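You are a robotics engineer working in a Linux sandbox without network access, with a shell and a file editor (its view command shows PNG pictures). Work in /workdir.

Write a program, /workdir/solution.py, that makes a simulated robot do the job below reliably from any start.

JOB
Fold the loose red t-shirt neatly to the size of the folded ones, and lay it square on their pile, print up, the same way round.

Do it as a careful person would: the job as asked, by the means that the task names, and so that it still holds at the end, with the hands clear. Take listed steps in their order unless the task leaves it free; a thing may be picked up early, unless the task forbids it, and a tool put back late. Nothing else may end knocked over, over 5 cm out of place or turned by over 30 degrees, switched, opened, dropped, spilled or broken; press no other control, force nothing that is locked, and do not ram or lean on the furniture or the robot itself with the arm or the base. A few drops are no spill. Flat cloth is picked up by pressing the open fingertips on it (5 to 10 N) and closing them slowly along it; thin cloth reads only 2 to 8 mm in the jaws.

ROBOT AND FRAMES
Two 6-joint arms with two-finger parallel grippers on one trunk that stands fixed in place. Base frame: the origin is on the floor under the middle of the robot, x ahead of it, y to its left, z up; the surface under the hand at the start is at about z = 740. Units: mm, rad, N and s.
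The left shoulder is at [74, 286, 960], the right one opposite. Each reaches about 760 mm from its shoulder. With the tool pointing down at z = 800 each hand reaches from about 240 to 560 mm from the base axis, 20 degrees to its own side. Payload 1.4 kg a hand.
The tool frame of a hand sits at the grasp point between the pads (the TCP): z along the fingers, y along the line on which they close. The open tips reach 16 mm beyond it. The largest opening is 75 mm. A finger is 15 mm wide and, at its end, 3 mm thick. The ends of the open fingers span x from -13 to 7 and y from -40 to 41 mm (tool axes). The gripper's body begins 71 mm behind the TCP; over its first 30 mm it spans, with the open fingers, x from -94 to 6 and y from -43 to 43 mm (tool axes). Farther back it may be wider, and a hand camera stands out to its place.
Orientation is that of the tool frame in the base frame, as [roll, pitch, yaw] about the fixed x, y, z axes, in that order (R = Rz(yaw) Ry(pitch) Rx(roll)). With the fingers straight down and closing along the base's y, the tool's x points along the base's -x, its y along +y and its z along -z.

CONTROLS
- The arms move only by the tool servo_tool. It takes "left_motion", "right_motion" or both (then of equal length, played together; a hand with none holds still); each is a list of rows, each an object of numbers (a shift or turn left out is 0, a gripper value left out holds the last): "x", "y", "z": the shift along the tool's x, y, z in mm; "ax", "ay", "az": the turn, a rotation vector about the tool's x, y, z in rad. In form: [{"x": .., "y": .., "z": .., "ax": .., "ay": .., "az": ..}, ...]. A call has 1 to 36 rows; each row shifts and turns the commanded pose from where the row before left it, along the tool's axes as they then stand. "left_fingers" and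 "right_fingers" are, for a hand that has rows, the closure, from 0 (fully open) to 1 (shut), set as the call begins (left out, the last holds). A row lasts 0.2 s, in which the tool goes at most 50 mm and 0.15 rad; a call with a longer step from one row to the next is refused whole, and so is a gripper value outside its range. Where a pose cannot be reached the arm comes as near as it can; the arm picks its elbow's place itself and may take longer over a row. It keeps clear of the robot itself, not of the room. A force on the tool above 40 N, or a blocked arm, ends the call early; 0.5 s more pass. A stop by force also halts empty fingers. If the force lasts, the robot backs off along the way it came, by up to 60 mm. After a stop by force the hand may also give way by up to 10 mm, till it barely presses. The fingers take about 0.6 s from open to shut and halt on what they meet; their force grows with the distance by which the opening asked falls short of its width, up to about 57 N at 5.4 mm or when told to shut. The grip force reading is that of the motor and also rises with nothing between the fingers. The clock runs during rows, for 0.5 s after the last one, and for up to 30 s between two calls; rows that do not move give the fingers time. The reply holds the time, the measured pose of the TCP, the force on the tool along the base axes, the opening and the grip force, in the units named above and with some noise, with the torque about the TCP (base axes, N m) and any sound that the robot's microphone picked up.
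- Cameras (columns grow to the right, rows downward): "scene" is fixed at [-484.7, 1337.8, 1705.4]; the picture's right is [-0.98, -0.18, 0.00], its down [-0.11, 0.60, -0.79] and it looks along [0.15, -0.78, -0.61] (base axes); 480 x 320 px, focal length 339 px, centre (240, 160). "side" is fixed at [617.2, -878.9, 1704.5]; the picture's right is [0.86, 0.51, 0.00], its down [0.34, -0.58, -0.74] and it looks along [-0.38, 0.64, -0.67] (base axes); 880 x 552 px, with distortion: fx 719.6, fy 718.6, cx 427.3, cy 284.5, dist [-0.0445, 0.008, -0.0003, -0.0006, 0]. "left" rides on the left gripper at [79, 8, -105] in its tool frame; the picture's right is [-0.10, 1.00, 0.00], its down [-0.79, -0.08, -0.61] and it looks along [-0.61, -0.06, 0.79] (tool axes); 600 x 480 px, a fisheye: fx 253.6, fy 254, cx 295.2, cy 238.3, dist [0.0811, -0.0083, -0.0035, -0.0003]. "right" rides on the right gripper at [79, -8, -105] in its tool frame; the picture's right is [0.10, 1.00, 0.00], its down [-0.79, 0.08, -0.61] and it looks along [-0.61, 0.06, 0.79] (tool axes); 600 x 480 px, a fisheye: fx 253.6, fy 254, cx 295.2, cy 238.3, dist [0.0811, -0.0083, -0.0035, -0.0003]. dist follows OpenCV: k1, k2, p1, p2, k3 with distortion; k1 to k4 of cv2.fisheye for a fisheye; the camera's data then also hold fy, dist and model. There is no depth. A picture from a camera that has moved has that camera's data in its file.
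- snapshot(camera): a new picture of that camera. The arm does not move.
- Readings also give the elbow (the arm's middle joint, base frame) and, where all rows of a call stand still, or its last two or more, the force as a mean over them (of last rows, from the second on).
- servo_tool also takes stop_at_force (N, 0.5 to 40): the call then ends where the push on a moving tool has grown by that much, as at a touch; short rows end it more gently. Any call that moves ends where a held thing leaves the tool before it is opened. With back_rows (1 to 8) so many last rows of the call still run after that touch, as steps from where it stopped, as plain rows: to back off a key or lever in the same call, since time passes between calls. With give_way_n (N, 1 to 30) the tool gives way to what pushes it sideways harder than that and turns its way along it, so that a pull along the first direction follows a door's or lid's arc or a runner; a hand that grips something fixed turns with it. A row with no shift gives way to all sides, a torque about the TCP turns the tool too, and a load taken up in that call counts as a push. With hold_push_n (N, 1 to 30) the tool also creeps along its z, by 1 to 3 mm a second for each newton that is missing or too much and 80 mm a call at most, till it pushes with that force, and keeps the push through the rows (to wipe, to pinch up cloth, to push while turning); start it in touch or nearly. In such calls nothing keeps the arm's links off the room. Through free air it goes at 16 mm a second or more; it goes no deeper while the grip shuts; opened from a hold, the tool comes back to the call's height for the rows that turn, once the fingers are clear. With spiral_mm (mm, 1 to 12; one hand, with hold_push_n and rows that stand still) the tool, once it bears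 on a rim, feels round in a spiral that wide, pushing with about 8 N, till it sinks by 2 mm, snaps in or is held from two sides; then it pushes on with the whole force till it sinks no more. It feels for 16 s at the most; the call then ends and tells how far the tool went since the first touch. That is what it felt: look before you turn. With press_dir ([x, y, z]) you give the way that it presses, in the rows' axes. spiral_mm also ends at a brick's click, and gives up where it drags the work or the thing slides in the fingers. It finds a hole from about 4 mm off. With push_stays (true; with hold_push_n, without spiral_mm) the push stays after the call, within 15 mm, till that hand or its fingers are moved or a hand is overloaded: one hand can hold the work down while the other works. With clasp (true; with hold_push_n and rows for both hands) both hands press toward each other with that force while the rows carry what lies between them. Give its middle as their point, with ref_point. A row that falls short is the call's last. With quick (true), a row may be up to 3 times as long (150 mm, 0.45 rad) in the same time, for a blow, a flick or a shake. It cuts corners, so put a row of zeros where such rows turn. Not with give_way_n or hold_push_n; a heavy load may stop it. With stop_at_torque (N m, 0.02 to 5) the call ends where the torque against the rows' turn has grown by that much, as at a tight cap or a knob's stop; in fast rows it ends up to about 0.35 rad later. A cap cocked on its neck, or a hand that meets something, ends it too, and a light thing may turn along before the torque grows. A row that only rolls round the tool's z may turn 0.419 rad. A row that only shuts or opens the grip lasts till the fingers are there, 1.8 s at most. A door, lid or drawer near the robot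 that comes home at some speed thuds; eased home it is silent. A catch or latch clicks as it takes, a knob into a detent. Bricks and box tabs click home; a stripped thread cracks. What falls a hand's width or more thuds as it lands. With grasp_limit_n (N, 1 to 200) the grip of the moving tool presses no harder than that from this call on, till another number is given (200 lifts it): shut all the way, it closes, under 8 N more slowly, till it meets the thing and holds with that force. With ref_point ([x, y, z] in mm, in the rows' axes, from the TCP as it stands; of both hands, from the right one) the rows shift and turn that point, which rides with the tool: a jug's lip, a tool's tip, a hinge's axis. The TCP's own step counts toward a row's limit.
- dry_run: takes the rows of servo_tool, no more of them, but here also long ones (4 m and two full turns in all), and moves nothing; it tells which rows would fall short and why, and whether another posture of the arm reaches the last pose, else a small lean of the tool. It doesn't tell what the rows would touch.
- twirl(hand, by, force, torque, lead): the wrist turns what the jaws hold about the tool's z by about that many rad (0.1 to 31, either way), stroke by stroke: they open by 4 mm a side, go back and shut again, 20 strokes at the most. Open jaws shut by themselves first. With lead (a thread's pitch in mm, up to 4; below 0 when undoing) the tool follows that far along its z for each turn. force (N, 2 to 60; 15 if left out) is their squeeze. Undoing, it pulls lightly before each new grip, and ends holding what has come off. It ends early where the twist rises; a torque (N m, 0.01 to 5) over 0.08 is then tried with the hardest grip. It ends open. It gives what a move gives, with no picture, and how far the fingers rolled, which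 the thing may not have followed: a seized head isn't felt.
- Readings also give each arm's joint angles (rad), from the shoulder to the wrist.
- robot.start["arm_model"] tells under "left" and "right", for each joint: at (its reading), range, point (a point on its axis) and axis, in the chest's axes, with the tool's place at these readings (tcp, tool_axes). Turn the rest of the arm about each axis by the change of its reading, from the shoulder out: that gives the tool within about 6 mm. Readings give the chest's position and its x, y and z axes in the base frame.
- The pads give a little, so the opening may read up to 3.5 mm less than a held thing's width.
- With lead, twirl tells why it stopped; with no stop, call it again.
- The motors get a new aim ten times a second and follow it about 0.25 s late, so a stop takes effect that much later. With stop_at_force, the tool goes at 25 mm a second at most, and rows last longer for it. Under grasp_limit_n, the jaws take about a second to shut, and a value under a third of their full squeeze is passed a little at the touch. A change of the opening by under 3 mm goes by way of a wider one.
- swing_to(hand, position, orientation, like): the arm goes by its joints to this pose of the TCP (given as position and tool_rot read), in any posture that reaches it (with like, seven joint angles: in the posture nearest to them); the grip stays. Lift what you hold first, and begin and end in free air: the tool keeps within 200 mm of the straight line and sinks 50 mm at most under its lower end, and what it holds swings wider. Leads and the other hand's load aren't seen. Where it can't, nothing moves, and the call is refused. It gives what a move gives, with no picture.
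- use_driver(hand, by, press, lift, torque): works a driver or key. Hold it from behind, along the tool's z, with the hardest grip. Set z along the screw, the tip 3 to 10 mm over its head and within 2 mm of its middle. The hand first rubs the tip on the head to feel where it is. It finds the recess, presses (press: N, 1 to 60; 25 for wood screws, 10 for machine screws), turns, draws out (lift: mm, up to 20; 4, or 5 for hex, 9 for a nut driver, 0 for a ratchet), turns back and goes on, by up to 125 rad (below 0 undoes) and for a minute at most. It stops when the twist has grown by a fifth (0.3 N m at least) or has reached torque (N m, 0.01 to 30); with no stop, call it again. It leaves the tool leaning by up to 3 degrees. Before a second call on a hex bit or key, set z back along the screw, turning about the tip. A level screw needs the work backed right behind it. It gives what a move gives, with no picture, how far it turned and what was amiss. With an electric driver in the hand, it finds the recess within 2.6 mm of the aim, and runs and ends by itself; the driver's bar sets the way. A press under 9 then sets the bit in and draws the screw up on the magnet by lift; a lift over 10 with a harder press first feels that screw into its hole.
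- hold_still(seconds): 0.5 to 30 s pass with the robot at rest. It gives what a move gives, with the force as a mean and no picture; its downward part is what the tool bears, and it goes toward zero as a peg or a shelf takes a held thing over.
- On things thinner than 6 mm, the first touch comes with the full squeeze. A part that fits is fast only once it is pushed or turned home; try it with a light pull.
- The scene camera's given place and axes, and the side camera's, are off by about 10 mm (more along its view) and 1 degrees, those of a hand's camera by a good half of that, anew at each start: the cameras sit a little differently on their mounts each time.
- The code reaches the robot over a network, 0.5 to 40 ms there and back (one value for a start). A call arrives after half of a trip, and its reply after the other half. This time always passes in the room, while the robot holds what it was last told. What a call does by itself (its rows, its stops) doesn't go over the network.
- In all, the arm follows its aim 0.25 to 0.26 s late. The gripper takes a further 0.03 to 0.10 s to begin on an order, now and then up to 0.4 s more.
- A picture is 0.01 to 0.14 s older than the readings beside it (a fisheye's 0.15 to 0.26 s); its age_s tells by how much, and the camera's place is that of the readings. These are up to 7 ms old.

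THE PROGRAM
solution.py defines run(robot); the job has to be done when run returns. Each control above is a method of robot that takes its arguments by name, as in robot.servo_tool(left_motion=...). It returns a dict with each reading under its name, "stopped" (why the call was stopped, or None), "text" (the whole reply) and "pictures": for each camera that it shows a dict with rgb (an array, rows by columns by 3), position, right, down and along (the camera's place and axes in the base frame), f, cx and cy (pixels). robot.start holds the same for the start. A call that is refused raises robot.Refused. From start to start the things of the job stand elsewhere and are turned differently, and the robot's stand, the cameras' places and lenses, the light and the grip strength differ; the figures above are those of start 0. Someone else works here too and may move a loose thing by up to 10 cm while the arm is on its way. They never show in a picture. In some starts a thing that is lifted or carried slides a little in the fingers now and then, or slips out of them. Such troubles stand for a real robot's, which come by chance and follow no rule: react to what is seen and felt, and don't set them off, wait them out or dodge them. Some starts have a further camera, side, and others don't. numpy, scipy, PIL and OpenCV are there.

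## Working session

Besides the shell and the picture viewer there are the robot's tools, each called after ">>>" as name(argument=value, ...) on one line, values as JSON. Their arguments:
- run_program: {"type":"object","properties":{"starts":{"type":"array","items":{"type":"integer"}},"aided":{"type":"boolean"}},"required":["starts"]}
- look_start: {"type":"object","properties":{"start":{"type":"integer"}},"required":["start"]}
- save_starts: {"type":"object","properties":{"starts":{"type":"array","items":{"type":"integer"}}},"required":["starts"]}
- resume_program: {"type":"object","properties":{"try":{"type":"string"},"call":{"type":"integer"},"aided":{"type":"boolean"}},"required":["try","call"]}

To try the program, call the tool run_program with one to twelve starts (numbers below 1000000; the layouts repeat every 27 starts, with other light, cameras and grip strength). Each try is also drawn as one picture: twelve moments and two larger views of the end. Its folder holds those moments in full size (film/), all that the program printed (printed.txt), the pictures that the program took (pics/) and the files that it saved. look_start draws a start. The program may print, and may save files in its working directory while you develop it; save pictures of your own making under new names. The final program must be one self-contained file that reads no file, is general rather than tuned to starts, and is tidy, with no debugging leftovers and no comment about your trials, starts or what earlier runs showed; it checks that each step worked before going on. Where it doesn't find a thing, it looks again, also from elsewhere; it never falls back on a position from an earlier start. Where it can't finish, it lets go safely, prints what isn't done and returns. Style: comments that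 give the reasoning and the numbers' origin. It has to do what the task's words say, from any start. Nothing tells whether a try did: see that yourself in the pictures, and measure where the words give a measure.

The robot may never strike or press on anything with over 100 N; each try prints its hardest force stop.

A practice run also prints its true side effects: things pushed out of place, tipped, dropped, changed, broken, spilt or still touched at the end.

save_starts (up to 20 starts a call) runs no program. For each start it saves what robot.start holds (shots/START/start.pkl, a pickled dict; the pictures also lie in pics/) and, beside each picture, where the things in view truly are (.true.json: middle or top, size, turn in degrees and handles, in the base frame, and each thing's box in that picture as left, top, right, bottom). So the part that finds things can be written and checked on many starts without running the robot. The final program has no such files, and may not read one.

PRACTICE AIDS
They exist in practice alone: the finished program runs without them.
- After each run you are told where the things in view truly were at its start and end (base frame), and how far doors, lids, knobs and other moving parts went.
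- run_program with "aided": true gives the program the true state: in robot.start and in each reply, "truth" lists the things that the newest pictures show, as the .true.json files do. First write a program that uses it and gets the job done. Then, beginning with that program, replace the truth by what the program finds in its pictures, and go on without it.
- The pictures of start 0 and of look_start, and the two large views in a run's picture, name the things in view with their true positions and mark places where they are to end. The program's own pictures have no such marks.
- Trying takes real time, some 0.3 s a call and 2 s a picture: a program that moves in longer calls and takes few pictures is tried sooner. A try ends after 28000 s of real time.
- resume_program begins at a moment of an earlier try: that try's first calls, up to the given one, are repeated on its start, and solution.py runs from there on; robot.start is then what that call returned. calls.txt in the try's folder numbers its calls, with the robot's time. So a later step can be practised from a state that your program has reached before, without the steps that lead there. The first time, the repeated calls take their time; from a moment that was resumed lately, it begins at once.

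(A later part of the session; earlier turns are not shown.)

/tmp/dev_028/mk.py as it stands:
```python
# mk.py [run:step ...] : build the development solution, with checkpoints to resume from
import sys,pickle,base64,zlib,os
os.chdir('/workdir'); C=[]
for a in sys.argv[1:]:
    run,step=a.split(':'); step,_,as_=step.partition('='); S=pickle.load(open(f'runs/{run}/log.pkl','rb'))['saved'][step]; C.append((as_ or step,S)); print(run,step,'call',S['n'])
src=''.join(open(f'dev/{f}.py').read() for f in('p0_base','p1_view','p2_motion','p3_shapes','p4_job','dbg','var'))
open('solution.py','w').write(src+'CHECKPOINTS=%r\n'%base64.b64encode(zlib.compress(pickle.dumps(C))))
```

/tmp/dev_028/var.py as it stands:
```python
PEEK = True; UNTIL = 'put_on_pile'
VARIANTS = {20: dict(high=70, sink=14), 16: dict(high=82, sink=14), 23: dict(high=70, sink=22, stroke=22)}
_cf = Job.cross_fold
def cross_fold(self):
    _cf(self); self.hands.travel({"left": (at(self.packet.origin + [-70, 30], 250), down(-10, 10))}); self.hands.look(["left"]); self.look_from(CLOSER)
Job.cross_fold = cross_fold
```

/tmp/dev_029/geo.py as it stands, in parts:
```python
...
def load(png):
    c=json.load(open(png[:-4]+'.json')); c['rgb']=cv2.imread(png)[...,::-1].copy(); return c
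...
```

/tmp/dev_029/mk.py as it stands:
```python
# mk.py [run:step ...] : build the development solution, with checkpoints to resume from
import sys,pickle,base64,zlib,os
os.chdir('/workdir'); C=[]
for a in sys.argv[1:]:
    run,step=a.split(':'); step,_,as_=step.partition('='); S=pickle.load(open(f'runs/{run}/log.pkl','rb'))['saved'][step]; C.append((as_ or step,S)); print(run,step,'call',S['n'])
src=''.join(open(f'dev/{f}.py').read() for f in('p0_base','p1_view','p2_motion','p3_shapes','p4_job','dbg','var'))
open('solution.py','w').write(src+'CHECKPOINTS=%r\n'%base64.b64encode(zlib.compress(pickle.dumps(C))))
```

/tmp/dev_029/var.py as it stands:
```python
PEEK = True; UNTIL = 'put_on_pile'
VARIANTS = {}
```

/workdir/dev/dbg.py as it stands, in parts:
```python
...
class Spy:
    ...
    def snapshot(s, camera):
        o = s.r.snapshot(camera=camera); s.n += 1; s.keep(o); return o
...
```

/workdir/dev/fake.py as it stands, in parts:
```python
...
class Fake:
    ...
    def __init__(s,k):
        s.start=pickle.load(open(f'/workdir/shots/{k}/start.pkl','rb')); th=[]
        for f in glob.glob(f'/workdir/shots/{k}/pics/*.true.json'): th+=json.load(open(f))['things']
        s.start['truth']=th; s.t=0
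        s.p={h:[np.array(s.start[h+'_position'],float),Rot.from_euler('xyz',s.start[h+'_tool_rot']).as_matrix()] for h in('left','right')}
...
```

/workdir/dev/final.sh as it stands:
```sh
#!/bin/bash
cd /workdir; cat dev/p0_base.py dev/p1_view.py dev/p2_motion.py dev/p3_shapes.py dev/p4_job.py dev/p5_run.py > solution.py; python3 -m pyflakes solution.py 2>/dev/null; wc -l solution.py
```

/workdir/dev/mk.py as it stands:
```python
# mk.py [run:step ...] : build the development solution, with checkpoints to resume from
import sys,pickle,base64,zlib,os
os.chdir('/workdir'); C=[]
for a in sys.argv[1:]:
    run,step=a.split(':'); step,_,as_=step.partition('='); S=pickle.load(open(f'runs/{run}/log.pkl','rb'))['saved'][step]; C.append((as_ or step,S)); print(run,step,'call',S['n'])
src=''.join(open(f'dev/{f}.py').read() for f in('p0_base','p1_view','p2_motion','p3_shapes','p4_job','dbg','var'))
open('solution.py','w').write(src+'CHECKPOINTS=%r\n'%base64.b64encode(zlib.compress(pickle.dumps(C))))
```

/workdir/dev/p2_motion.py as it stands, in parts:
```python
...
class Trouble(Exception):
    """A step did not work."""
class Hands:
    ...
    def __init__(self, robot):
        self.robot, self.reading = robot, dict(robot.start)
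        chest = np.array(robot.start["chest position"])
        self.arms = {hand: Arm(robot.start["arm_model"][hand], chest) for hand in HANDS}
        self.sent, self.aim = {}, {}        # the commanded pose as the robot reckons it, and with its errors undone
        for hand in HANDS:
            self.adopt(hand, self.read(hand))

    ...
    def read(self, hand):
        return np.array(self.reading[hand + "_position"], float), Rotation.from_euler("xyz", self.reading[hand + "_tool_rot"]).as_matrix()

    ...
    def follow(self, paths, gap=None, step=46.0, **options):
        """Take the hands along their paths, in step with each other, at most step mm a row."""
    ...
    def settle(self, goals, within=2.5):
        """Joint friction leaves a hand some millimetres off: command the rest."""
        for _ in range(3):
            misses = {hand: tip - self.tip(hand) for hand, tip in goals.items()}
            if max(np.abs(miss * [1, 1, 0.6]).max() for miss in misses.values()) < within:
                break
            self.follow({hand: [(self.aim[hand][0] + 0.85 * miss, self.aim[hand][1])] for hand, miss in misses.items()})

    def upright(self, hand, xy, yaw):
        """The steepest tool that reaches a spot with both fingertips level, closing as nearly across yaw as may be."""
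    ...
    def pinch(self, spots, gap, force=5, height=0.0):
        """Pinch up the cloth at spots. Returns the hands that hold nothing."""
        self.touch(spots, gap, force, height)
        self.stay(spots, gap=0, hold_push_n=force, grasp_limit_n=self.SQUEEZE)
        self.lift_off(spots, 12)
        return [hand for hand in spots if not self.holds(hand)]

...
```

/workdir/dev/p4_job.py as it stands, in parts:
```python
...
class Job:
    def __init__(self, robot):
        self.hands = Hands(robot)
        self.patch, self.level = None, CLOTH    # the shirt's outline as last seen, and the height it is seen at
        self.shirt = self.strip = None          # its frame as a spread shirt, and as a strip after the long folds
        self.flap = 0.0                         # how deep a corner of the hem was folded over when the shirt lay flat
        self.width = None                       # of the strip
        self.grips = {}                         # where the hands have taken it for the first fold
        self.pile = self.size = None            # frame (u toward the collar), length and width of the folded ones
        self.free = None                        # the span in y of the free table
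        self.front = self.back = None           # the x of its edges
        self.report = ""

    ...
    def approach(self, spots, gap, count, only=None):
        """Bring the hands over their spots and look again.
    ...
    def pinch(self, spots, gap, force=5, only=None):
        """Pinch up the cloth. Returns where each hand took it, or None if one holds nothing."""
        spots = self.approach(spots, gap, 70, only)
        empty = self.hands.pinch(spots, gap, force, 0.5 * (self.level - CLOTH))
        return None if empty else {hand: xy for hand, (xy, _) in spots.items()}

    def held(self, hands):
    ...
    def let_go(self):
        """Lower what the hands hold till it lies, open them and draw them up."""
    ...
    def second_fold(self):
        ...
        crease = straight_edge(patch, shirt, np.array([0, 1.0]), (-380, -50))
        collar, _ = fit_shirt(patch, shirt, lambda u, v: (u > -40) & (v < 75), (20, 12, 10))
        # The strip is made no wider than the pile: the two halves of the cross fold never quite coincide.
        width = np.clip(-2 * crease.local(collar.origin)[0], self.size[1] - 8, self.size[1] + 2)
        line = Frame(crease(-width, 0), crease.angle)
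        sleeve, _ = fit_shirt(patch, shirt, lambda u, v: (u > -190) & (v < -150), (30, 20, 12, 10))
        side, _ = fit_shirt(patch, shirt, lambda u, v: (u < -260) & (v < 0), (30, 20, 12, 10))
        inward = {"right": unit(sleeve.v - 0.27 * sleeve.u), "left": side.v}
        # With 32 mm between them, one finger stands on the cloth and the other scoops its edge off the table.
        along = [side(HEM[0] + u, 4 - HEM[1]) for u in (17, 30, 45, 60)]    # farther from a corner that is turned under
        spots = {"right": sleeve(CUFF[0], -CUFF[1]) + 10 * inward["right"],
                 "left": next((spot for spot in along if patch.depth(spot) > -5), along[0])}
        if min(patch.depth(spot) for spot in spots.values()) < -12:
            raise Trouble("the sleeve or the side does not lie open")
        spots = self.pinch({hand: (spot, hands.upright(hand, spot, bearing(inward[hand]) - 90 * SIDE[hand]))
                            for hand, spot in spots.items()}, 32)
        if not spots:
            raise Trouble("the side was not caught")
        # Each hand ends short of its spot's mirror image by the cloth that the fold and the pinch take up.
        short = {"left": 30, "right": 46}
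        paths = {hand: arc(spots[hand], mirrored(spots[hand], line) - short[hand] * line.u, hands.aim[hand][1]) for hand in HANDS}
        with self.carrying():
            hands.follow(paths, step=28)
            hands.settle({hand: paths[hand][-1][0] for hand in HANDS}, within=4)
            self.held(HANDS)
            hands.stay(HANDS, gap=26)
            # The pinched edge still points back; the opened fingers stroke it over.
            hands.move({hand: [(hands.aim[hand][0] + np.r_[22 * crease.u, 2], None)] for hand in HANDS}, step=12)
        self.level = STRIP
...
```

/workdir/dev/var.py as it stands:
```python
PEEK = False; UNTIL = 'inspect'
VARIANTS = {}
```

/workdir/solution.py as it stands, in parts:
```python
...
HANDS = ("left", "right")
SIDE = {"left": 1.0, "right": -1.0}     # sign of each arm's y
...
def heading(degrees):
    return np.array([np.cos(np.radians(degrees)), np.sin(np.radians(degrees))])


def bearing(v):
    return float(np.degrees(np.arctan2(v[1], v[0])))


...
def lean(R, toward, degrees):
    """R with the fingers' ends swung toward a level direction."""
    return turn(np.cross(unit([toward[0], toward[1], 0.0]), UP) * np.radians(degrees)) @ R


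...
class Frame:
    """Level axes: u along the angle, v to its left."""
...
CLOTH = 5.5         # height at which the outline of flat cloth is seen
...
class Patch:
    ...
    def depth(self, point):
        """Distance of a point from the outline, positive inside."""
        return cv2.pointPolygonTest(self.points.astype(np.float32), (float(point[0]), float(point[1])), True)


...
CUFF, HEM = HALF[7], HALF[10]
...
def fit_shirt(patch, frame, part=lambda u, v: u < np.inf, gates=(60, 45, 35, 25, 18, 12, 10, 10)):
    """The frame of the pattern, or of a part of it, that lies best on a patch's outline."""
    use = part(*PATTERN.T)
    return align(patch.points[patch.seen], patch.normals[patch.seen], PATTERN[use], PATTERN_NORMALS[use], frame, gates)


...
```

View /workdir/view/a.png

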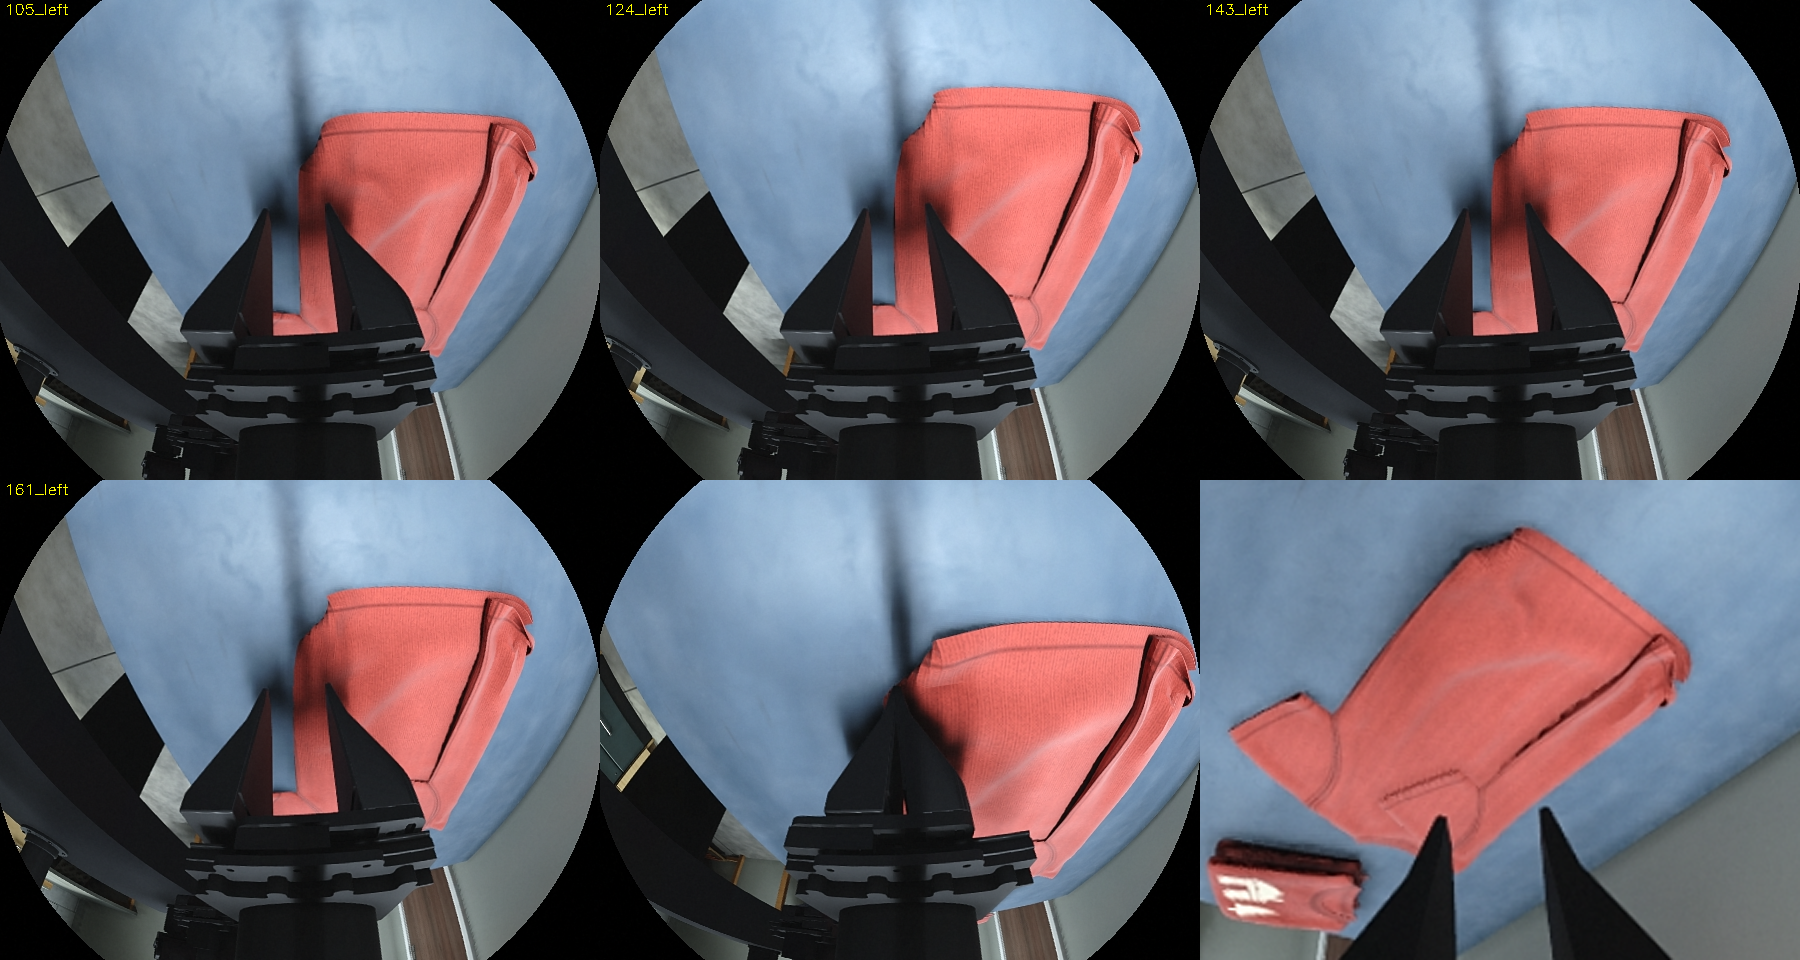

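```bash
cd /workdir; sed -n 55,75p runs/051_start96/calls.txt; echo; sed -n 55,75p runs/051_start100/calls.txt; cat runs/051_start96/printed.txt runs/051_start100/printed.txt; ls runs/051_start96/film; cat runs/054_start96/calls.txt | tail; sed -n 20,60p runs/054_start96/printed.txt
```

```text
55 61.0 s snapshot
56 63.5 s servo_tool
57 63.9 s snapshot
58 65.0 s servo_tool
59 65.7 s servo_tool
60 67.8 s servo_tool
61 70.4 s servo_tool
62 71.2 s servo_tool
63 72.5 s servo_tool
64 74.9 s servo_tool
65 75.9 s servo_tool
66 76.7 s servo_tool
67 77.4 s servo_tool
68 78.3 s servo_tool
69 79.5 s servo_tool
70 80.8 s servo_tool
71 83.2 s servo_tool
72 83.7 s snapshot
73 83.7 s snapshot
74 86.5 s servo_tool
75 86.9 s snapshot

55 60.9 s snapshot
56 61.9 s servo_tool
57 62.8 s servo_tool
58 64.9 s servo_tool
59 67.3 s servo_tool
60 68.0 s servo_tool
61 69.4 s servo_tool
62 71.7 s servo_tool
63 72.8 s servo_tool
64 73.5 s servo_tool
65 74.2 s servo_tool
66 75.1 s servo_tool
67 76.3 s servo_tool
68 77.6 s servo_tool
69 79.8 s servo_tool
70 80.2 s snapshot
71 80.2 s snapshot
72 82.8 s servo_tool
73 83.3 s snapshot
74 84.3 s servo_tool
75 85.0 s servo_tool
Done: the shirt measures 224 x 181 mm on a pile of 224 x 190 mm, is turned by 2 degrees and reaches 5 mm beyond the pile.
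Done: the shirt measures 227 x 200 mm on a pile of 225 x 190 mm, is turned by -4 degrees and reaches 14 mm beyond the pile.
00_0s.png
01_19s.png
02_39s.png
03_56s.png
04_75s.png
05_93s.png
06_123s.png
07_149s.png
08_178s.png
09_213s.png
10_251s.png
11_287s.png
59 65.7 s servo_tool
60 67.8 s servo_tool
61 70.4 s servo_tool
62 71.2 s servo_tool
63 72.5 s servo_tool
64 74.9 s servo_tool
65 74.9 s snapshot
66 75.0 s snapshot
67 75.0 s snapshot
68 75.0 s snapshot
chest axes: [[1.0, 0.0, 0.0], [0.0, 1.0, 0.0], [0.0, 0.0, 1.0]]
```

```bash
cd /workdir; grep -h "open_hem" runs/050_start5[4-9]/trace.txt | cut -c1-200 | head -70; grep -l "force" runs/*/trace.txt | tail -30
```

```text
  -- open_hem after call 61
 62 t= 71.9 r= 342 open_hem | r n4 [ 518 -183   30] off[-1  3  2] F[-3  0  0] g3.5 
 63 t= 74.5 r= 373 open_hem.touch.travel | l n10 [439 -52  34] off[ 8  5 17] F[-2  2  0] g29.5 
 64 t= 75.2 r= 383 open_hem.touch.settle | l n1 [437 -60  21] off[13  1 21] F[ 2 -1  1] g29.5 
 65 t= 76.1 r= 396 open_hem.touch.settle | l n1 [431 -57   7] off[12  2 13] F[-1  1  1] g29.5 
 66 t= 76.9 r= 406 open_hem.touch.settle | l n1 [431 -56   8] off[12  2  9] F[ 2 -2 -1] g29.5 
 67 t= 79.0 r= 431 open_hem.touch.stay.stay | l n8 [432 -59   6] off[13  0  7] F[-2  3  3] g29.5 
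 68 t= 80.9 r= 458 open_hem.wipe | l n7 [368   7   6] off[ 38 -27   7] F[ 2 -3  3] g29.5 
 69 t= 83.3 r= 497 open_hem.wipe | l n9 [226 154   4] off[13 -4  4] F[ 2 -1 -2] g29.5 
 70 t= 84.2 r= 507 open_hem.lift_off | l n2 [223 157  42] off[10 -2  8] F[ 0  0 -1] g29.5 
 71 t= 86.0 r= 532 open_hem | l n6 [398  89 232] off[ 4 -2  2] F[-3  1 -1] g29.5 | r n6 [ 516 -186    6] off[-4  0 -5] F[0 0 1] g3.5 
    fit_shirt@open_hem  [ 629. -124.] -48.6 507.0
  -- open_hem after call 62
 63 t= 72.8 r= 329 open_hem | r n4 [ 513 -181   29] off[-5  1  1] F[-4  0  1] g3.5 
 64 t= 75.2 r= 355 open_hem.touch.travel | l n9 [439 -54  43] off[ 8 -4 27] F[ 0 -1  1] g30.1 
 65 t= 75.9 r= 363 open_hem.touch.settle | l n1 [432 -51  13] off[ 9 -4 22] F[-1  1  0] g30.1 
 66 t= 78.1 r= 382 open_hem.touch.stay.stay | l n8 [431 -50   6] off[ 8 -3 15] F[-1  2  3] g30.1 
 67 t= 79.8 r= 404 open_hem.wipe | l n6 [367  19   4] off[ 29 -27  12] F[ 6 -5  7] g30.1 
 68 t= 82.2 r= 437 open_hem.wipe | l n9 [235 163   3] off[ 6 -7 11] F[ 2 -1  0] g30.1 
 69 t= 83.2 r= 446 open_hem.lift_off | l n2 [233 166  39] off[ 5 -5  7] F[ 0 -1 -1] g30.1 
 70 t= 85.1 r= 467 open_hem | l n6 [402  96 232] off[ 3 -2  3] F[-3  2 -1] g30.1 | r n6 [ 511 -182    6] off[-7  0 -6] F[1 0 1] g3.4 
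    fit_shirt@open_hem  [ 619. -132.] -52.9 510.0
  -- open_hem after call 61
 62 t= 70.7 r= 320 open_hem | r n4 [ 514 -144   29] off[-4  3  2] F[-1  0  0] g3.5 
 63 t= 73.2 r= 346 open_hem.touch.travel | l n9 [432 -20  31] off[ 7 -4 14] F[ 0 -1  1] g29.7 
 64 t= 73.9 r= 354 open_hem.touch.settle | l n1 [424 -15  10] off[ 4 -3  8] F[ 2 -1  0] g29.7 
 65 t= 76.1 r= 375 open_hem.touch.stay.stay | l n8 [427 -18   5] off[ 7 -6  3] F[-1  2  3] g29.7 
 66 t= 78.0 r= 404 open_hem.wipe | l n7 [370  45   5] off[ 34 -39   4] F[ 1 -1  3] g29.7 
 67 t= 80.4 r= 439 open_hem.wipe | l n9 [229 206   4] off[  6 -10   3] F[ 1 -2 -1] g29.7 
 68 t= 81.4 r= 453 open_hem.lift_off | l n2 [227 208  41] off[ 4 -7  7] F[0 0 0] g29.7 
 69 t= 83.2 r= 487 open_hem | l n6 [403 132 233] off[ 5 -2  3] F[-2  2  0] g29.7 | r n6 [ 512 -146    6] off[-6  1 -6] F[2 1 0] g3.5 
    fit_shirt@open_hem  [615. -97.] -53.1 495.0
  -- open_hem after call 63
 64 t= 72.8 r= 360 open_hem | r n4 [ 515 -116   28] off[-2  2  0] F[ 3  0 -1] g3.5 
 65 t= 75.2 r= 386 open_hem.touch.travel | l n9 [429   2  27] off[ 6 -7 10] F[0 0 1] g30.2 
 66 t= 76.0 r= 395 open_hem.touch.settle | l n1 [421   9   9] off[ 4 -5  4] F[0 0 1] g30.2 
 67 t= 76.8 r= 402 open_hem.touch.settle | l n1 [422   9  10] off[ 3 -4  1] F[0 1 0] g30.2 
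 68 t= 77.5 r= 410 open_hem.touch.settle | l n1 [420  10  10] off[ 0 -3 -3] F[1 1 0] g30.2 
 69 t= 79.6 r= 434 open_hem.touch.stay.stay | l n8 [423   7   4] off[ 3 -6 -8] F[-2  2  4] g30.2 
 70 t= 81.6 r= 460 open_hem.wipe | l n7 [362  79   3] off[ 25 -30  -8] F[ 4 -4  6] g30.2 
 71 t= 84.0 r= 493 open_hem.wipe | l n9 [235 221   5] off[  5 -11  -6] F[ 1 -2 -1] g30.2 
 72 t= 85.0 r= 502 open_hem.lift_off | l n2 [234 222  42] off[  3 -10   7] F[0 0 0] g30.2 
 73 t= 86.7 r= 521 open_hem | l n6 [398 163 234] off[1 2 4] F[-2  1 -1] g30.2 | r n6 [ 513 -118    6] off[-4  0 -5] F[2 1 0] g3.5 
    fit_shirt@open_hem  [620. -69.] -53.1 498.0
  -- open_hem after call 61
 62 t= 71.4 r= 332 open_hem | r n4 [ 518 -177   30] off[-2  3  3] F[-3  0  0] g3.7 
 63 t= 73.8 r= 358 open_hem.touch.travel | l n9 [429 -51  26] off[ 2 -1 10] F[-1  1  0] g29.9 
 64 t= 74.5 r= 366 open_hem.touch.settle | l n1 [434 -55  20] off[ 8 -5 15] F[-2  1  1] g29.9 
 65 t= 75.2 r= 374 open_hem.touch.settle | l n1 [427 -49   5] off[ 6 -3  6] F[ 2 -2  1] g29.9 
 66 t= 76.0 r= 383 open_hem.touch.settle | l n1 [425 -47   5] off[ 4 -1 -1] F[-1  1  0] g29.9 
 67 t= 78.1 r= 408 open_hem.touch.stay.stay | l n8 [427 -51   4] off[ 6 -4 -3] F[-2  2  3] g29.9 
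 68 t= 79.8 r= 433 open_hem.wipe | l n6 [378   3   4] off[ 40 -42  -4] F[ 1 -1  3] g29.9 
 69 t= 82.4 r= 471 open_hem.wipe | l n10 [221 173   3] off[  7 -11  -3] F[ 2 -1 -1] g29.9 
 70 t= 83.3 r= 480 open_hem.lift_off | l n2 [220 175  40] off[ 7 -9  7] F[ 1 -1 -1] g29.9 
 71 t= 85.1 r= 498 open_hem | l n6 [397  99 231] off[1 1 1] F[-1  0 -1] g29.9 | r n6 [ 516 -180    7] off[-4 -1 -5] F[1 1 1] g3.5 
    fit_shirt@open_hem  [ 622. -126.] -51.4 501.0
runs/005_start0/trace.txt
runs/005_start20/trace.txt
runs/011_start10/trace.txt
runs/012_start0/trace.txt
runs/013_start7/trace.txt
runs/014_start0/trace.txt
runs/015_start0/trace.txt
runs/016_start0/trace.txt
runs/017_start0/trace.txt
runs/018_start7/trace.txt
runs/019_start7/trace.txt
runs/020_start7/trace.txt
runs/021_start7/trace.txt
runs/024_start21/trace.txt
runs/026_start9/trace.txt
runs/027_start9/trace.txt
runs/032_start40/trace.txt
runs/034_start38/trace.txt
runs/035_start38/trace.txt
runs/036_start38/trace.txt
runs/037_start6/trace.txt
runs/041_start38/trace.txt
runs/042_start38/trace.txt
runs/043_start38/trace.txt
runs/044_start38/trace.txt
runs/045_start38/trace.txt
runs/046_start20/trace.txt
runs/047_start23/trace.txt
runs/048_start23/trace.txt
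runs/049_start23/trace.txt
```

```bash
cd /workdir; cat > dev/probe.py <<'E'
def run(robot):
    print("STOPPED", robot.start.get("stopped"))
    print(robot.start["text"][:2500])
    for c in ("left", "right", "side", "scene"):
        try: robot.snapshot(camera=c)
        except robot.Refused: pass
E
cp dev/probe.py solution.py
```

```text
(no output)
```

>>> resume_program(try="051_start96", call=65)

```text
start 96: the program ran to its end; ended at 76 s after 4 calls; force stops 1, the hardest at 40 N; side effects: child tee is still touched; picture: runs/055_start96/film.png
truly, at the start (base frame, mm): red t-shirt middle [438.0, 30.0, 744.0], its own corners (two of the hem, then the upper outer ends) [[222.0, 193.0, 756.0], [421.0, -70.0, 749.0], [567.0, -205.0, 743.0], [500.0, 79.0, 749.0]], the middle of its top edge [630.0, 55.0, 742.0], 82% lying open; folded red t-shirt middle [362.0, -412.0, 771.0], turned -84.0 degrees; red tape gun middle [406.0, 435.0, 769.0], turned 0.0 degrees; folded red t-shirt middle [374.0, -404.0, 750.0], turned -86.0 degrees
truly, at the end (base frame, mm): red t-shirt middle [495.0, -7.0, 747.0], its own corners (two of the hem, then the upper outer ends) [[527.0, 263.0, 755.0], [406.0, -43.0, 751.0], [382.0, -237.0, 741.0], [561.0, -35.0, 748.0]], the middle of its top edge [596.0, -160.0, 742.0], 77% lying open; folded red t-shirt middle [374.0, -404.0, 750.0], turned -86.0 degrees; folded red t-shirt middle [362.0, -412.0, 771.0], turned -84.0 degrees
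STOPPED stopped in row 1 (left hand): the force on the tool passed its limit at 40 N (the readings are from after the stop); the commanded pose is now the measured one
clock: 75.9
left_position: [425.6, -38.3, 765.6]
left_tool_rot: [-3.133, 0.122, 2.358]
left_force: [-3.1, 2.6, 0.5]
left_wrist_torque: [-0.01, 0.01, -0.02]
left_finger_gap: 29.9
left_finger_force: 0.0
left_joint angles: [0.745, 1.19, 0.0, 0.813, 1.016, 1.559, -0.038]
left_elbow: [255.0, 120.0, 1058.0]
right_position: [521.1, -189.4, 781.0]
right_tool_rot: [-3.133, 0.476, -1.067]
right_force: [-0.2, -0.2, -0.3]
right_wrist_torque: [0.01, -0.01, -0.04]
right_finger_gap: 3.5
right_finger_force: 28.2
right_joint angles: [0.161, 1.075, 0.0, 0.991, 1.239, 1.122, -1.95]
right_elbow: [308.8, -259.9, 1085.9]
left joints allow a turn about the tool's z of: [2.094, -2.094]
chest position: [0.0, -0.1, 960.1]
chest axes: [[1.0, 0.0, 0.0], [0.0, 1.0, 0.0], [0.0, 0.0, 1.0]]
stops so far: 1, the hardest at 40 N
stopped in row 1 (left hand): the force on the tool passed its limit at 40 N (the readings are from after the stop); the commanded pose is now the measured one
```

```bash
cd /workdir; cp dev/old/solution_051.py solution.py
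```

```text
(no output)
```

```bash
cd /workdir; sed -n 75,175p runs/051_start96/calls.txt | awk '{printf "%s:%s%s ", $1,$2,($4=="snapshot"?"*":"")}'; echo; ls runs/051_start96/pics | grep png | tr '\n' ' '
```

```text
75:86.9* 76:87.9 77:88.7 78:90.8 79:93.4 80:94.2 81:95.5 82:98.3 83:100.4 84:102.2 85:104.3 86:105.3 87:107.0 88:107.5* 89:109.1 90:109.5* 91:110.5 92:111.3 93:113.4 94:116.8 95:117.6 96:118.5 97:122.5 98:127.0 99:127.7 100:133.3 101:135.7 102:136.1* 103:136.2* 104:138.6 105:139.0* 106:139.0* 107:140.1 108:140.9 109:143.0 110:145.7 111:146.5 112:147.2 113:148.2 114:149.1 115:150.4 116:151.8 117:154.0 118:154.5* 119:154.5* 120:156.8 121:157.2* 122:157.2* 123:158.3 124:159.1 125:161.2 126:166.7 127:167.4 128:168.4 129:169.1 130:170.1 131:171.3 132:172.7 133:174.9 134:175.4* 135:175.4* 136:177.8 137:178.2* 138:178.2* 139:179.3 140:180.1 141:182.2 142:185.2 143:186.0 144:189.2 145:189.9 146:190.8 147:191.9 148:194.3 149:194.7* 150:194.7* 151:197.2 152:197.6* 153:197.7* 154:198.8 155:199.5 156:200.2 157:201.0 158:203.1 159:204.5 160:206.6 161:208.8 162:209.8 163:212.5 164:213.0* 165:213.0* 166:215.1 167:215.5* 168:216.6 169:217.3 170:218.0 171:218.7 172:220.9 173:223.6 174:224.8 175:226.6 
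000_left.png 000_right.png 000_scene.png 000_side.png 002_left.png 003_right.png 005_left.png 007_right.png 009_left.png 010_right.png 012_left.png 013_right.png 016_left.png 017_right.png 019_left.png 020_right.png 023_left.png 024_right.png 026_left.png 027_right.png 029_left.png 030_right.png 033_left.png 034_right.png 037_left.png 038_right.png 040_right.png 043_right.png 045_left.png 047_right.png 049_left.png 050_right.png 063_left.png 065_right.png 067_right.png 085_left.png 086_right.png 089_right.png 105_left.png 107_left.png 122_left.png 123_right.png 125_right.png 126_left.png 140_left.png 141_right.png 143_right.png 145_left.png 158_left.png 159_right.png 162_right.png 163_left.png 175_left.png 176_right.png 178_left.png 179_right.png 192_left.png 193_right.png 195_left.png 206_right.png 220_left.png 221_right.png 224_right.png 226_right.png 228_right.png 244_right.png 246_right.png 
```

```bash
cd /workdir; python3 - <<'E'
import cv2,numpy as np
ims=[]
for n in ('126_left','145_left','163_left','125_right','143_right','162_right'):
    im=cv2.imread(f'runs/051_start96/pics/{n}.png'); cv2.putText(im,n,(4,14),0,0.5,(0,255,255),1); ims.append(im[:400])
cv2.imwrite('view/a.png',np.vstack([np.hstack(ims[:3]),np.hstack(ims[3:])]))
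E
grep -h "second_fold.pinch.pinch.stay\|second_fold.pinch.pinch.lift_off" runs/04[4-9]*/trace.txt runs/050*/trace.txt | grep lift_off | sed -E 's/.*\| l.*g([0-9.]+) \| r.*g([0-9.]+).*/\1,\2/' | tr '\n' ' '
```

```text
2.3,1.5 2.2,1.6 2.2,1.6 2.4,2.0 2.2,1.7 2.4,1.5 2.2,1.9 2.4,2.0 2.5,2.1 2.1,1.8 2.3,2.3 2.2,2.0 2.2,1.9 2.3,1.8 2.4,1.9 2.2,1.6 2.2,1.8 2.2,1.6 2.3,1.7 2.2,1.9 2.1,1.8 2.2,2.1 2.6,1.9 
```

View /workdir/view/a.png

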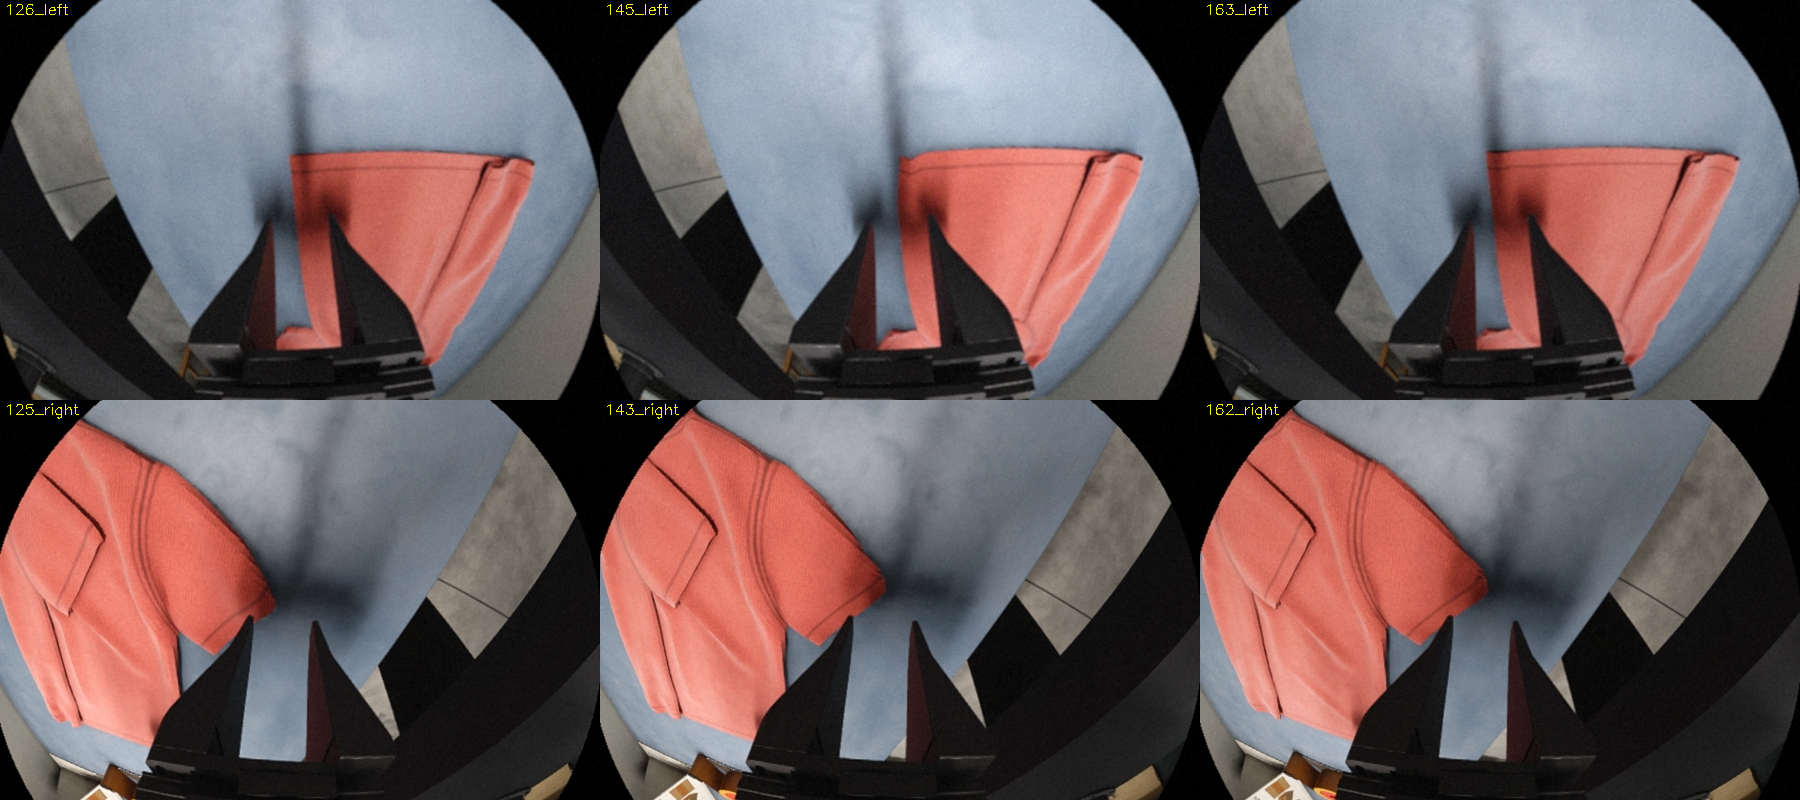

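```bash
cd /workdir; cat > dev/probe.py <<'E'
def run(robot):
    print("STOPPED", robot.start.get("stopped"))
    print([l for l in robot.start["text"].split("\n") if "gap" in l or "position" in l or "finger_force" in l or "rot" in l])
    for c in ("left", "right"):
        try: robot.snapshot(camera=c)
        except robot.Refused: pass
E
cp dev/probe.py solution.py
```

```text
(no output)
```

>>> resume_program(try="051_start96", call=111)

```text
start 96: the program ran to its end; ended at 147 s after 2 calls; force stops 1, the hardest at 40 N; side effects: child tee is still touched; picture: runs/056_start96/film.png
truly, at the start (base frame, mm): red t-shirt middle [438.0, 30.0, 744.0], its own corners (two of the hem, then the upper outer ends) [[222.0, 193.0, 756.0], [421.0, -70.0, 749.0], [567.0, -205.0, 743.0], [500.0, 79.0, 749.0]], the middle of its top edge [630.0, 55.0, 742.0], 82% lying open; folded red t-shirt middle [362.0, -412.0, 771.0], turned -84.0 degrees; red tape gun middle [406.0, 435.0, 769.0], turned 0.0 degrees; folded red t-shirt middle [374.0, -404.0, 750.0], turned -86.0 degrees
truly, at the end (base frame, mm): red t-shirt middle [502.0, -19.0, 745.0], its own corners (two of the hem, then the upper outer ends) [[382.0, 201.0, 741.0], [546.0, 202.0, 755.0], [461.0, -136.0, 749.0], [318.0, -133.0, 741.0]], the middle of its top edge [550.0, -206.0, 742.0], 71% lying open; red tape gun middle [406.0, 435.0, 769.0], turned 0.0 degrees; folded red t-shirt middle [374.0, -404.0, 750.0], turned -86.0 degrees; folded red t-shirt middle [362.0, -412.0, 771.0], turned -84.0 degrees; brown carton right wall middle [387.0, 615.0, 744.0], turned to 2.0 degrees (shut 90.0, open 0.0); brown carton right bottom flap middle [310.0, 615.0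, 744.0], turned to -0.0 degrees (shut 90.0, open 0.0)
truly, parts that move: brown carton right wall turns from 90 (shut) to 0 (open) degrees: 2 at the start, 2 to 2 on the way, 2 at the end; brown carton right bottom flap turns from 90 (shut) to 0 (open) degrees: -0 at the start, -0 to -0 on the way, -0 at the end
STOPPED None
['left_position: [380.9, 197.1, 760.7]', 'left_tool_rot: [-3.115, -0.035, 1.627]', 'left_finger_gap: 2.8', 'left_finger_force: 29.1', 'right_position: [307.2, -130.4, 767.4]', 'right_tool_rot: [-3.096, -0.017, -1.356]', 'right_finger_gap: 0.7', 'right_finger_force: 54.2', 'chest position: [0.0, -0.1, 960.1]']
```

>>> resume_program(try="051_start96", call=127)

```text
start 96: the program ran to its end; ended at 168 s after 2 calls; force stops 0; side effects: child tee is still touched; picture: runs/057_start96/film.png
truly, at the start (base frame, mm): red t-shirt middle [438.0, 30.0, 744.0], its own corners (two of the hem, then the upper outer ends) [[222.0, 193.0, 756.0], [421.0, -70.0, 749.0], [567.0, -205.0, 743.0], [500.0, 79.0, 749.0]], the middle of its top edge [630.0, 55.0, 742.0], 82% lying open; folded red t-shirt middle [362.0, -412.0, 771.0], turned -84.0 degrees; red tape gun middle [406.0, 435.0, 769.0], turned 0.0 degrees; folded red t-shirt middle [374.0, -404.0, 750.0], turned -86.0 degrees
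truly, at the end (base frame, mm): red t-shirt middle [492.0, -21.0, 745.0], its own corners (two of the hem, then the upper outer ends) [[365.0, 202.0, 741.0], [534.0, 199.0, 757.0], [454.0, -137.0, 749.0], [302.0, -137.0, 741.0]], the middle of its top edge [544.0, -206.0, 742.0], 72% lying open; red tape gun middle [406.0, 435.0, 769.0], turned 0.0 degrees; folded red t-shirt middle [374.0, -404.0, 750.0], turned -86.0 degrees; folded red t-shirt middle [362.0, -412.0, 771.0], turned -84.0 degrees; brown carton right bottom flap middle [310.0, 615.0, 744.0], turned to -0.0 degrees (shut 90.0, open 0.0)
truly, parts that move: brown carton right bottom flap turns from 90 (shut) to 0 (open) degrees: -0 at the start, -0 to -0 on the way, -0 at the end; brown carton back wall turns from 90 (shut) to 0 (open) degrees: 178 at the start, 178 to 178 on the way, 178 at the end; brown carton back bottom flap turns from 90 (shut) to 0 (open) degrees: 0 at the start, 0 to 0 on the way, 0 at the end; brown carton back top flap turns from 90 (shut) to 0 (open) degrees: 0 at the start, 0 to 0 on the way, 0 at the end
STOPPED None
['left_position: [360.9, 199.9, 762.0]', 'left_tool_rot: [-3.103, -0.04, 1.625]', 'left_finger_gap: 0.0', 'left_finger_force: 0.0', 'right_position: [295.9, -135.5, 768.5]', 'right_tool_rot: [-3.103, -0.028, -1.302]', 'right_finger_gap: 2.1', 'right_finger_force: 28.6', 'chest position: [0.0, -0.1, 960.1]']
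```

```bash
cd /workdir; cp dev/old/solution_051.py solution.py; ls runs | tail -4
```

```text
054_start96
055_start96
056_start96
057_start96
```

```bash
cd /workdir; python3 - <<'E'
import re
p='dev/p2_motion.py'; s=open(p).read()
old='''            self.follow({hand: [(self.aim[hand][0] + 0.85 * miss, self.aim[hand][1])] for hand, miss in misses.items()})
'''
new='''            # Slowly: a joint that breaks loose just over the table would otherwise strike it.
            self.follow({hand: [(self.aim[hand][0] + 0.85 * miss, self.aim[hand][1])] for hand, miss in misses.items()}, step=7)
'''
assert old in s; open(p,'w').write(s.replace(old,new))
p='dev/p4_job.py'; s=open(p).read()
old=s[s.index("        # With 32 mm between them, one finger stands"):s.index("        # Each hand ends short of its spot's mirror image")]
new='''        # With 32 mm between them, one finger stands on the cloth and the other scoops its edge off the table.
        along = [side(HEM[0] + u, 4 - HEM[1]) for u in (17, 30, 45, 60)]    # farther from a corner that is turned under
        spots = {"right": sleeve(CUFF[0], -CUFF[1]) + 10 * inward["right"],
                 "left": next((spot for spot in along if patch.depth(spot) > -5), along[0])}
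        if min(patch.depth(spot) for spot in spots.values()) < -12:
            raise Trouble("the sleeve or the side does not lie open")
        # Leaning brings the scooping finger down to the table; the edge slips under one that stands too high.
        spots = self.pinch({hand: (spot, lean(hands.upright(hand, spot, bearing(inward[hand]) - 90 * SIDE[hand]), inward[hand], self.scoop[hand]))
                            for hand, spot in spots.items()}, 32)
        if len(spots) < 2:
            self.scoop.update({hand: self.scoop[hand] + 5 for hand in HANDS if hand not in spots})
            raise Trouble("the side was not caught")
'''
s=s.replace(old,new)
s=s.replace('''        """Pinch up the cloth. Returns where each hand took it, or None if one holds nothing."""
        spots = self.approach(spots, gap, 70, only)
        empty = self.hands.pinch(spots, gap, force, 0.5 * (self.level - CLOTH))
        return None if empty else {hand: xy for hand, (xy, _) in spots.items()}
''','''        """Pinch up the cloth. Returns where the hands that hold it took it."""
        spots = self.approach(spots, gap, 70, only)
        empty = self.hands.pinch(spots, gap, force, 0.5 * (self.level - CLOTH))
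        return {hand: xy for hand, (xy, _) in spots.items() if hand not in empty}
''')
s=s.replace('''        self.pile = self.size = None ''','''        self.scoop = {"left": 5, "right": 0}    # how far each hand leans to take it for the second fold
        self.pile = self.size = None ''')
open(p,'w').write(s)
import pickle
st={}
for k in (103,96):
    d=pickle.load(open(f'shots/{k}/start.pkl','rb')); st[k]={'arm_model':d['arm_model'],'chest position':d['chest position'],'pictures':{c:0 for c in d['pictures']}}
open('dev/var_fresh.py','w').write('''PEEK = False; UNTIL = 'first_fold'
VARIANTS = {}
STATIC = %r
_run = run
class Proxy:
    def __init__(s, r, start): s.r = r; s.start = start
    def __getattr__(s, k): return getattr(s.r, k)
def _first(self):
    self.shirt = Frame(self.patch.centre - heading(-90) * HEM[0] * 0.45 + [45, 0], -90)
    self.shirt, m = fit_shirt(self.patch, self.shirt, lambda u, v: v < 80)
Job.first_fold = _first
_survey = Job.survey
def _sv(self): self.let_go(); _survey(self)
Job.survey = _sv
def run(robot):
    k = 103 if robot.start['clock'] < 125 else 96
    _run(Proxy(robot, dict(robot.start, **STATIC[k], clock=0)))
''' % st)
E
cp dev/var.py dev/var_clean.py; cp dev/var_fresh.py dev/var.py; python3 dev/mk.py; python3 -m pyflakes solution.py | head; grep -n "dict(robot.start, \*\*STATIC" solution.py | cut -c1-100
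```

```text
1433:    _run(Proxy(robot, dict(robot.start, **STATIC[k], clock=0)))
python3.13: No module named pyflakes
```

>>> resume_program(try="051_start103", call=93)

```text
start 103: the program ran to its end; ended at 168 s after 47 calls; force stops 0; side effects: none; picture: runs/058_start103/film.png
truly, at the start (base frame, mm): red t-shirt middle [411.0, 95.0, 744.0], its own corners (two of the hem, then the upper outer ends) [[239.0, 305.0, 756.0], [372.0, 2.0, 749.0], [482.0, -163.0, 743.0], [483.0, 129.0, 749.0]], the middle of its top edge [603.0, 76.0, 742.0], 82% lying open; folded red t-shirt middle [425.0, -365.0, 771.0], turned -74.0 degrees; folded red t-shirt middle [435.0, -353.0, 750.0], turned -77.0 degrees; red tape gun middle [406.0, 485.0, 769.0], turned 0.0 degrees
truly, at the end (base frame, mm): red t-shirt middle [504.0, -9.0, 745.0], its own corners (two of the hem, then the upper outer ends) [[440.0, 177.0, 742.0], [572.0, 212.0, 756.0], [470.0, -125.0, 749.0], [285.0, -112.0, 744.0]], the middle of its top edge [530.0, -203.0, 742.0], 74% lying open; folded red t-shirt middle [425.0, -365.0, 771.0], turned -74.0 degrees; folded red t-shirt middle [435.0, -353.0, 750.0], turned -77.0 degrees; red tape gun middle [406.0, 485.0, 769.0], turned 0.0 degrees
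truly, parts that move: brown carton right bottom flap turns from 90 (shut) to 0 (open) degrees: -0 at the start, -0 to -0 on the way, -0 at the end; brown carton right wall turns from 90 (shut) to 0 (open) degrees: 2 at the start, 2 to 2 on the way, 2 at the end
```

>>> resume_program(try="051_start96", call=111)

```text
start 96: the program ran to its end; ended at 196 s after 47 calls; force stops 0; side effects: none; picture: runs/059_start96/film.png
truly, at the start (base frame, mm): red t-shirt middle [438.0, 30.0, 744.0], its own corners (two of the hem, then the upper outer ends) [[222.0, 193.0, 756.0], [421.0, -70.0, 749.0], [567.0, -205.0, 743.0], [500.0, 79.0, 749.0]], the middle of its top edge [630.0, 55.0, 742.0], 82% lying open; folded red t-shirt middle [362.0, -412.0, 771.0], turned -84.0 degrees; red tape gun middle [406.0, 435.0, 769.0], turned 0.0 degrees; folded red t-shirt middle [374.0, -404.0, 750.0], turned -86.0 degrees
truly, at the end (base frame, mm): red t-shirt middle [502.0, -19.0, 745.0], its own corners (two of the hem, then the upper outer ends) [[378.0, 201.0, 742.0], [546.0, 202.0, 755.0], [461.0, -136.0, 749.0], [317.0, -128.0, 741.0]], the middle of its top edge [550.0, -206.0, 742.0], 72% lying open; folded red t-shirt middle [362.0, -412.0, 771.0], turned -84.0 degrees; folded red t-shirt middle [374.0, -404.0, 750.0], turned -86.0 degrees; red tape gun middle [406.0, 435.0, 769.0], turned 0.0 degrees
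truly, parts that move: brown carton right bottom flap turns from 90 (shut) to 0 (open) degrees: -0 at the start, -0 to -0 on the way, -0 at the end; brown carton back wall turns from 90 (shut) to 0 (open) degrees: 178 at the start, 178 to 178 on the way, 178 at the end; brown carton back bottom flap turns from 90 (shut) to 0 (open) degrees: 0 at the start, 0 to 0 on the way, 0 at the end; brown carton back top flap turns from 90 (shut) to 0 (open) degrees: 0 at the start, 0 to 0 on the way, 0 at the end; brown carton right top flap turns from 90 (shut) to 0 (open) degrees: -0 at the start, -0 to -0 on the way, -0 at the end; brown carton right wall turns from 90 (shut) to 0 (open) degrees: 2 at the start, 2 to 2 on the way, 2 at the end
```

```bash
cd /workdir; for r in 058_start103 059_start96; do tail -8 runs/$r/trace.txt | cut -c1-400; tail -2 runs/$r/calls.txt; done
```

```text
 43 t=167.7 r= 105 _sv.survey.see.look_from.travel | l n16 [374 223 307] off[-6  3  7] F[-2  0  0] g30.0 | r n16 [ 385 -225  303] off[ 5 -5  2] F[0 1 0] g75.0 
    side picture, call 46
    {'level': 5.5, 'flap': 0.0, 'pile': ([420.0, -365.0], 15.8), 'size': [213.6, 180.9], 'free': [-255.0, 421.0], 'front': 196.0, 'back': 798.0}
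== first_fold after call 46
    fit_shirt@_first  [ 532. -207.] -93.4 714.0
    side picture, call 47
    {'level': 5.5, 'shirt': ([532.0, -207.0], -93.4), 'flap': 0.0, 'pile': ([420.0, -365.0], 15.8), 'size': [213.6, 180.9], 'free': [-255.0, 421.0], 'front': 196.0, 'back': 798.0}
    result 
139 168.3 s snapshot
140 168.4 s snapshot
 43 t=194.8 r= 130 _sv.survey.see.look_from.travel | l n18 [376 223 306] off[-4  3  6] F[-1  1 -2] g29.7 | r n18 [ 380 -220  302] off[0 0 2] F[ 0  0 -2] g75.0 
    side picture, call 46
    {'level': 5.5, 'flap': 0.0, 'pile': ([354.0, -412.0], 5.4), 'size': [215.8, 182.3], 'free': [-309.0, 381.0], 'front': 194.0, 'back': 790.0}
== first_fold after call 46
    fit_shirt@_first  [ 558. -209.] -86.3 780.0
    side picture, call 47
    {'level': 5.5, 'shirt': ([558.0, -209.0], -86.3), 'flap': 0.0, 'pile': ([354.0, -412.0], 5.4), 'size': [215.8, 182.3], 'free': [-309.0, 381.0], 'front': 194.0, 'back': 790.0}
    result 
157 195.4 s snapshot
158 195.5 s snapshot
```

```bash
cd /workdir; cp dev/var_clean.py dev/var.py; sed -i "s/UNTIL = 'inspect'/UNTIL = 'second_fold'/" dev/var.py; python3 dev/mk.py 058_start103:end=second_fold 059_start96:end=second_fold
```

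```text
058_start103 end call 47
059_start96 end call 47
```

>>> resume_program(try="058_start103", call=140)

```text
start 103: the program ran to its end; ended at 188 s after 16 calls; force stops 0; side effects: none; picture: runs/060_start103/film.png
truly, at the start (base frame, mm): red t-shirt middle [411.0, 95.0, 744.0], its own corners (two of the hem, then the upper outer ends) [[239.0, 305.0, 756.0], [372.0, 2.0, 749.0], [482.0, -163.0, 743.0], [483.0, 129.0, 749.0]], the middle of its top edge [603.0, 76.0, 742.0], 82% lying open; folded red t-shirt middle [425.0, -365.0, 771.0], turned -74.0 degrees; folded red t-shirt middle [435.0, -353.0, 750.0], turned -77.0 degrees; red tape gun middle [406.0, 485.0, 769.0], turned 0.0 degrees
truly, at the end (base frame, mm): red t-shirt middle [519.0, -6.0, 747.0], its own corners (two of the hem, then the upper outer ends) [[443.0, 179.0, 759.0], [558.0, 211.0, 756.0], [456.0, -120.0, 746.0], [571.0, -110.0, 761.0]], the middle of its top edge [516.0, -199.0, 742.0], 51% lying open; folded red t-shirt middle [425.0, -365.0, 771.0], turned -74.0 degrees; folded red t-shirt middle [435.0, -353.0, 750.0], turned -77.0 degrees; red tape gun middle [406.0, 485.0, 769.0], turned 0.0 degrees
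truly, parts that move: brown carton right bottom flap turns from 90 (shut) to 0 (open) degrees: -0 at the start, -0 to -0 on the way, -0 at the end
```

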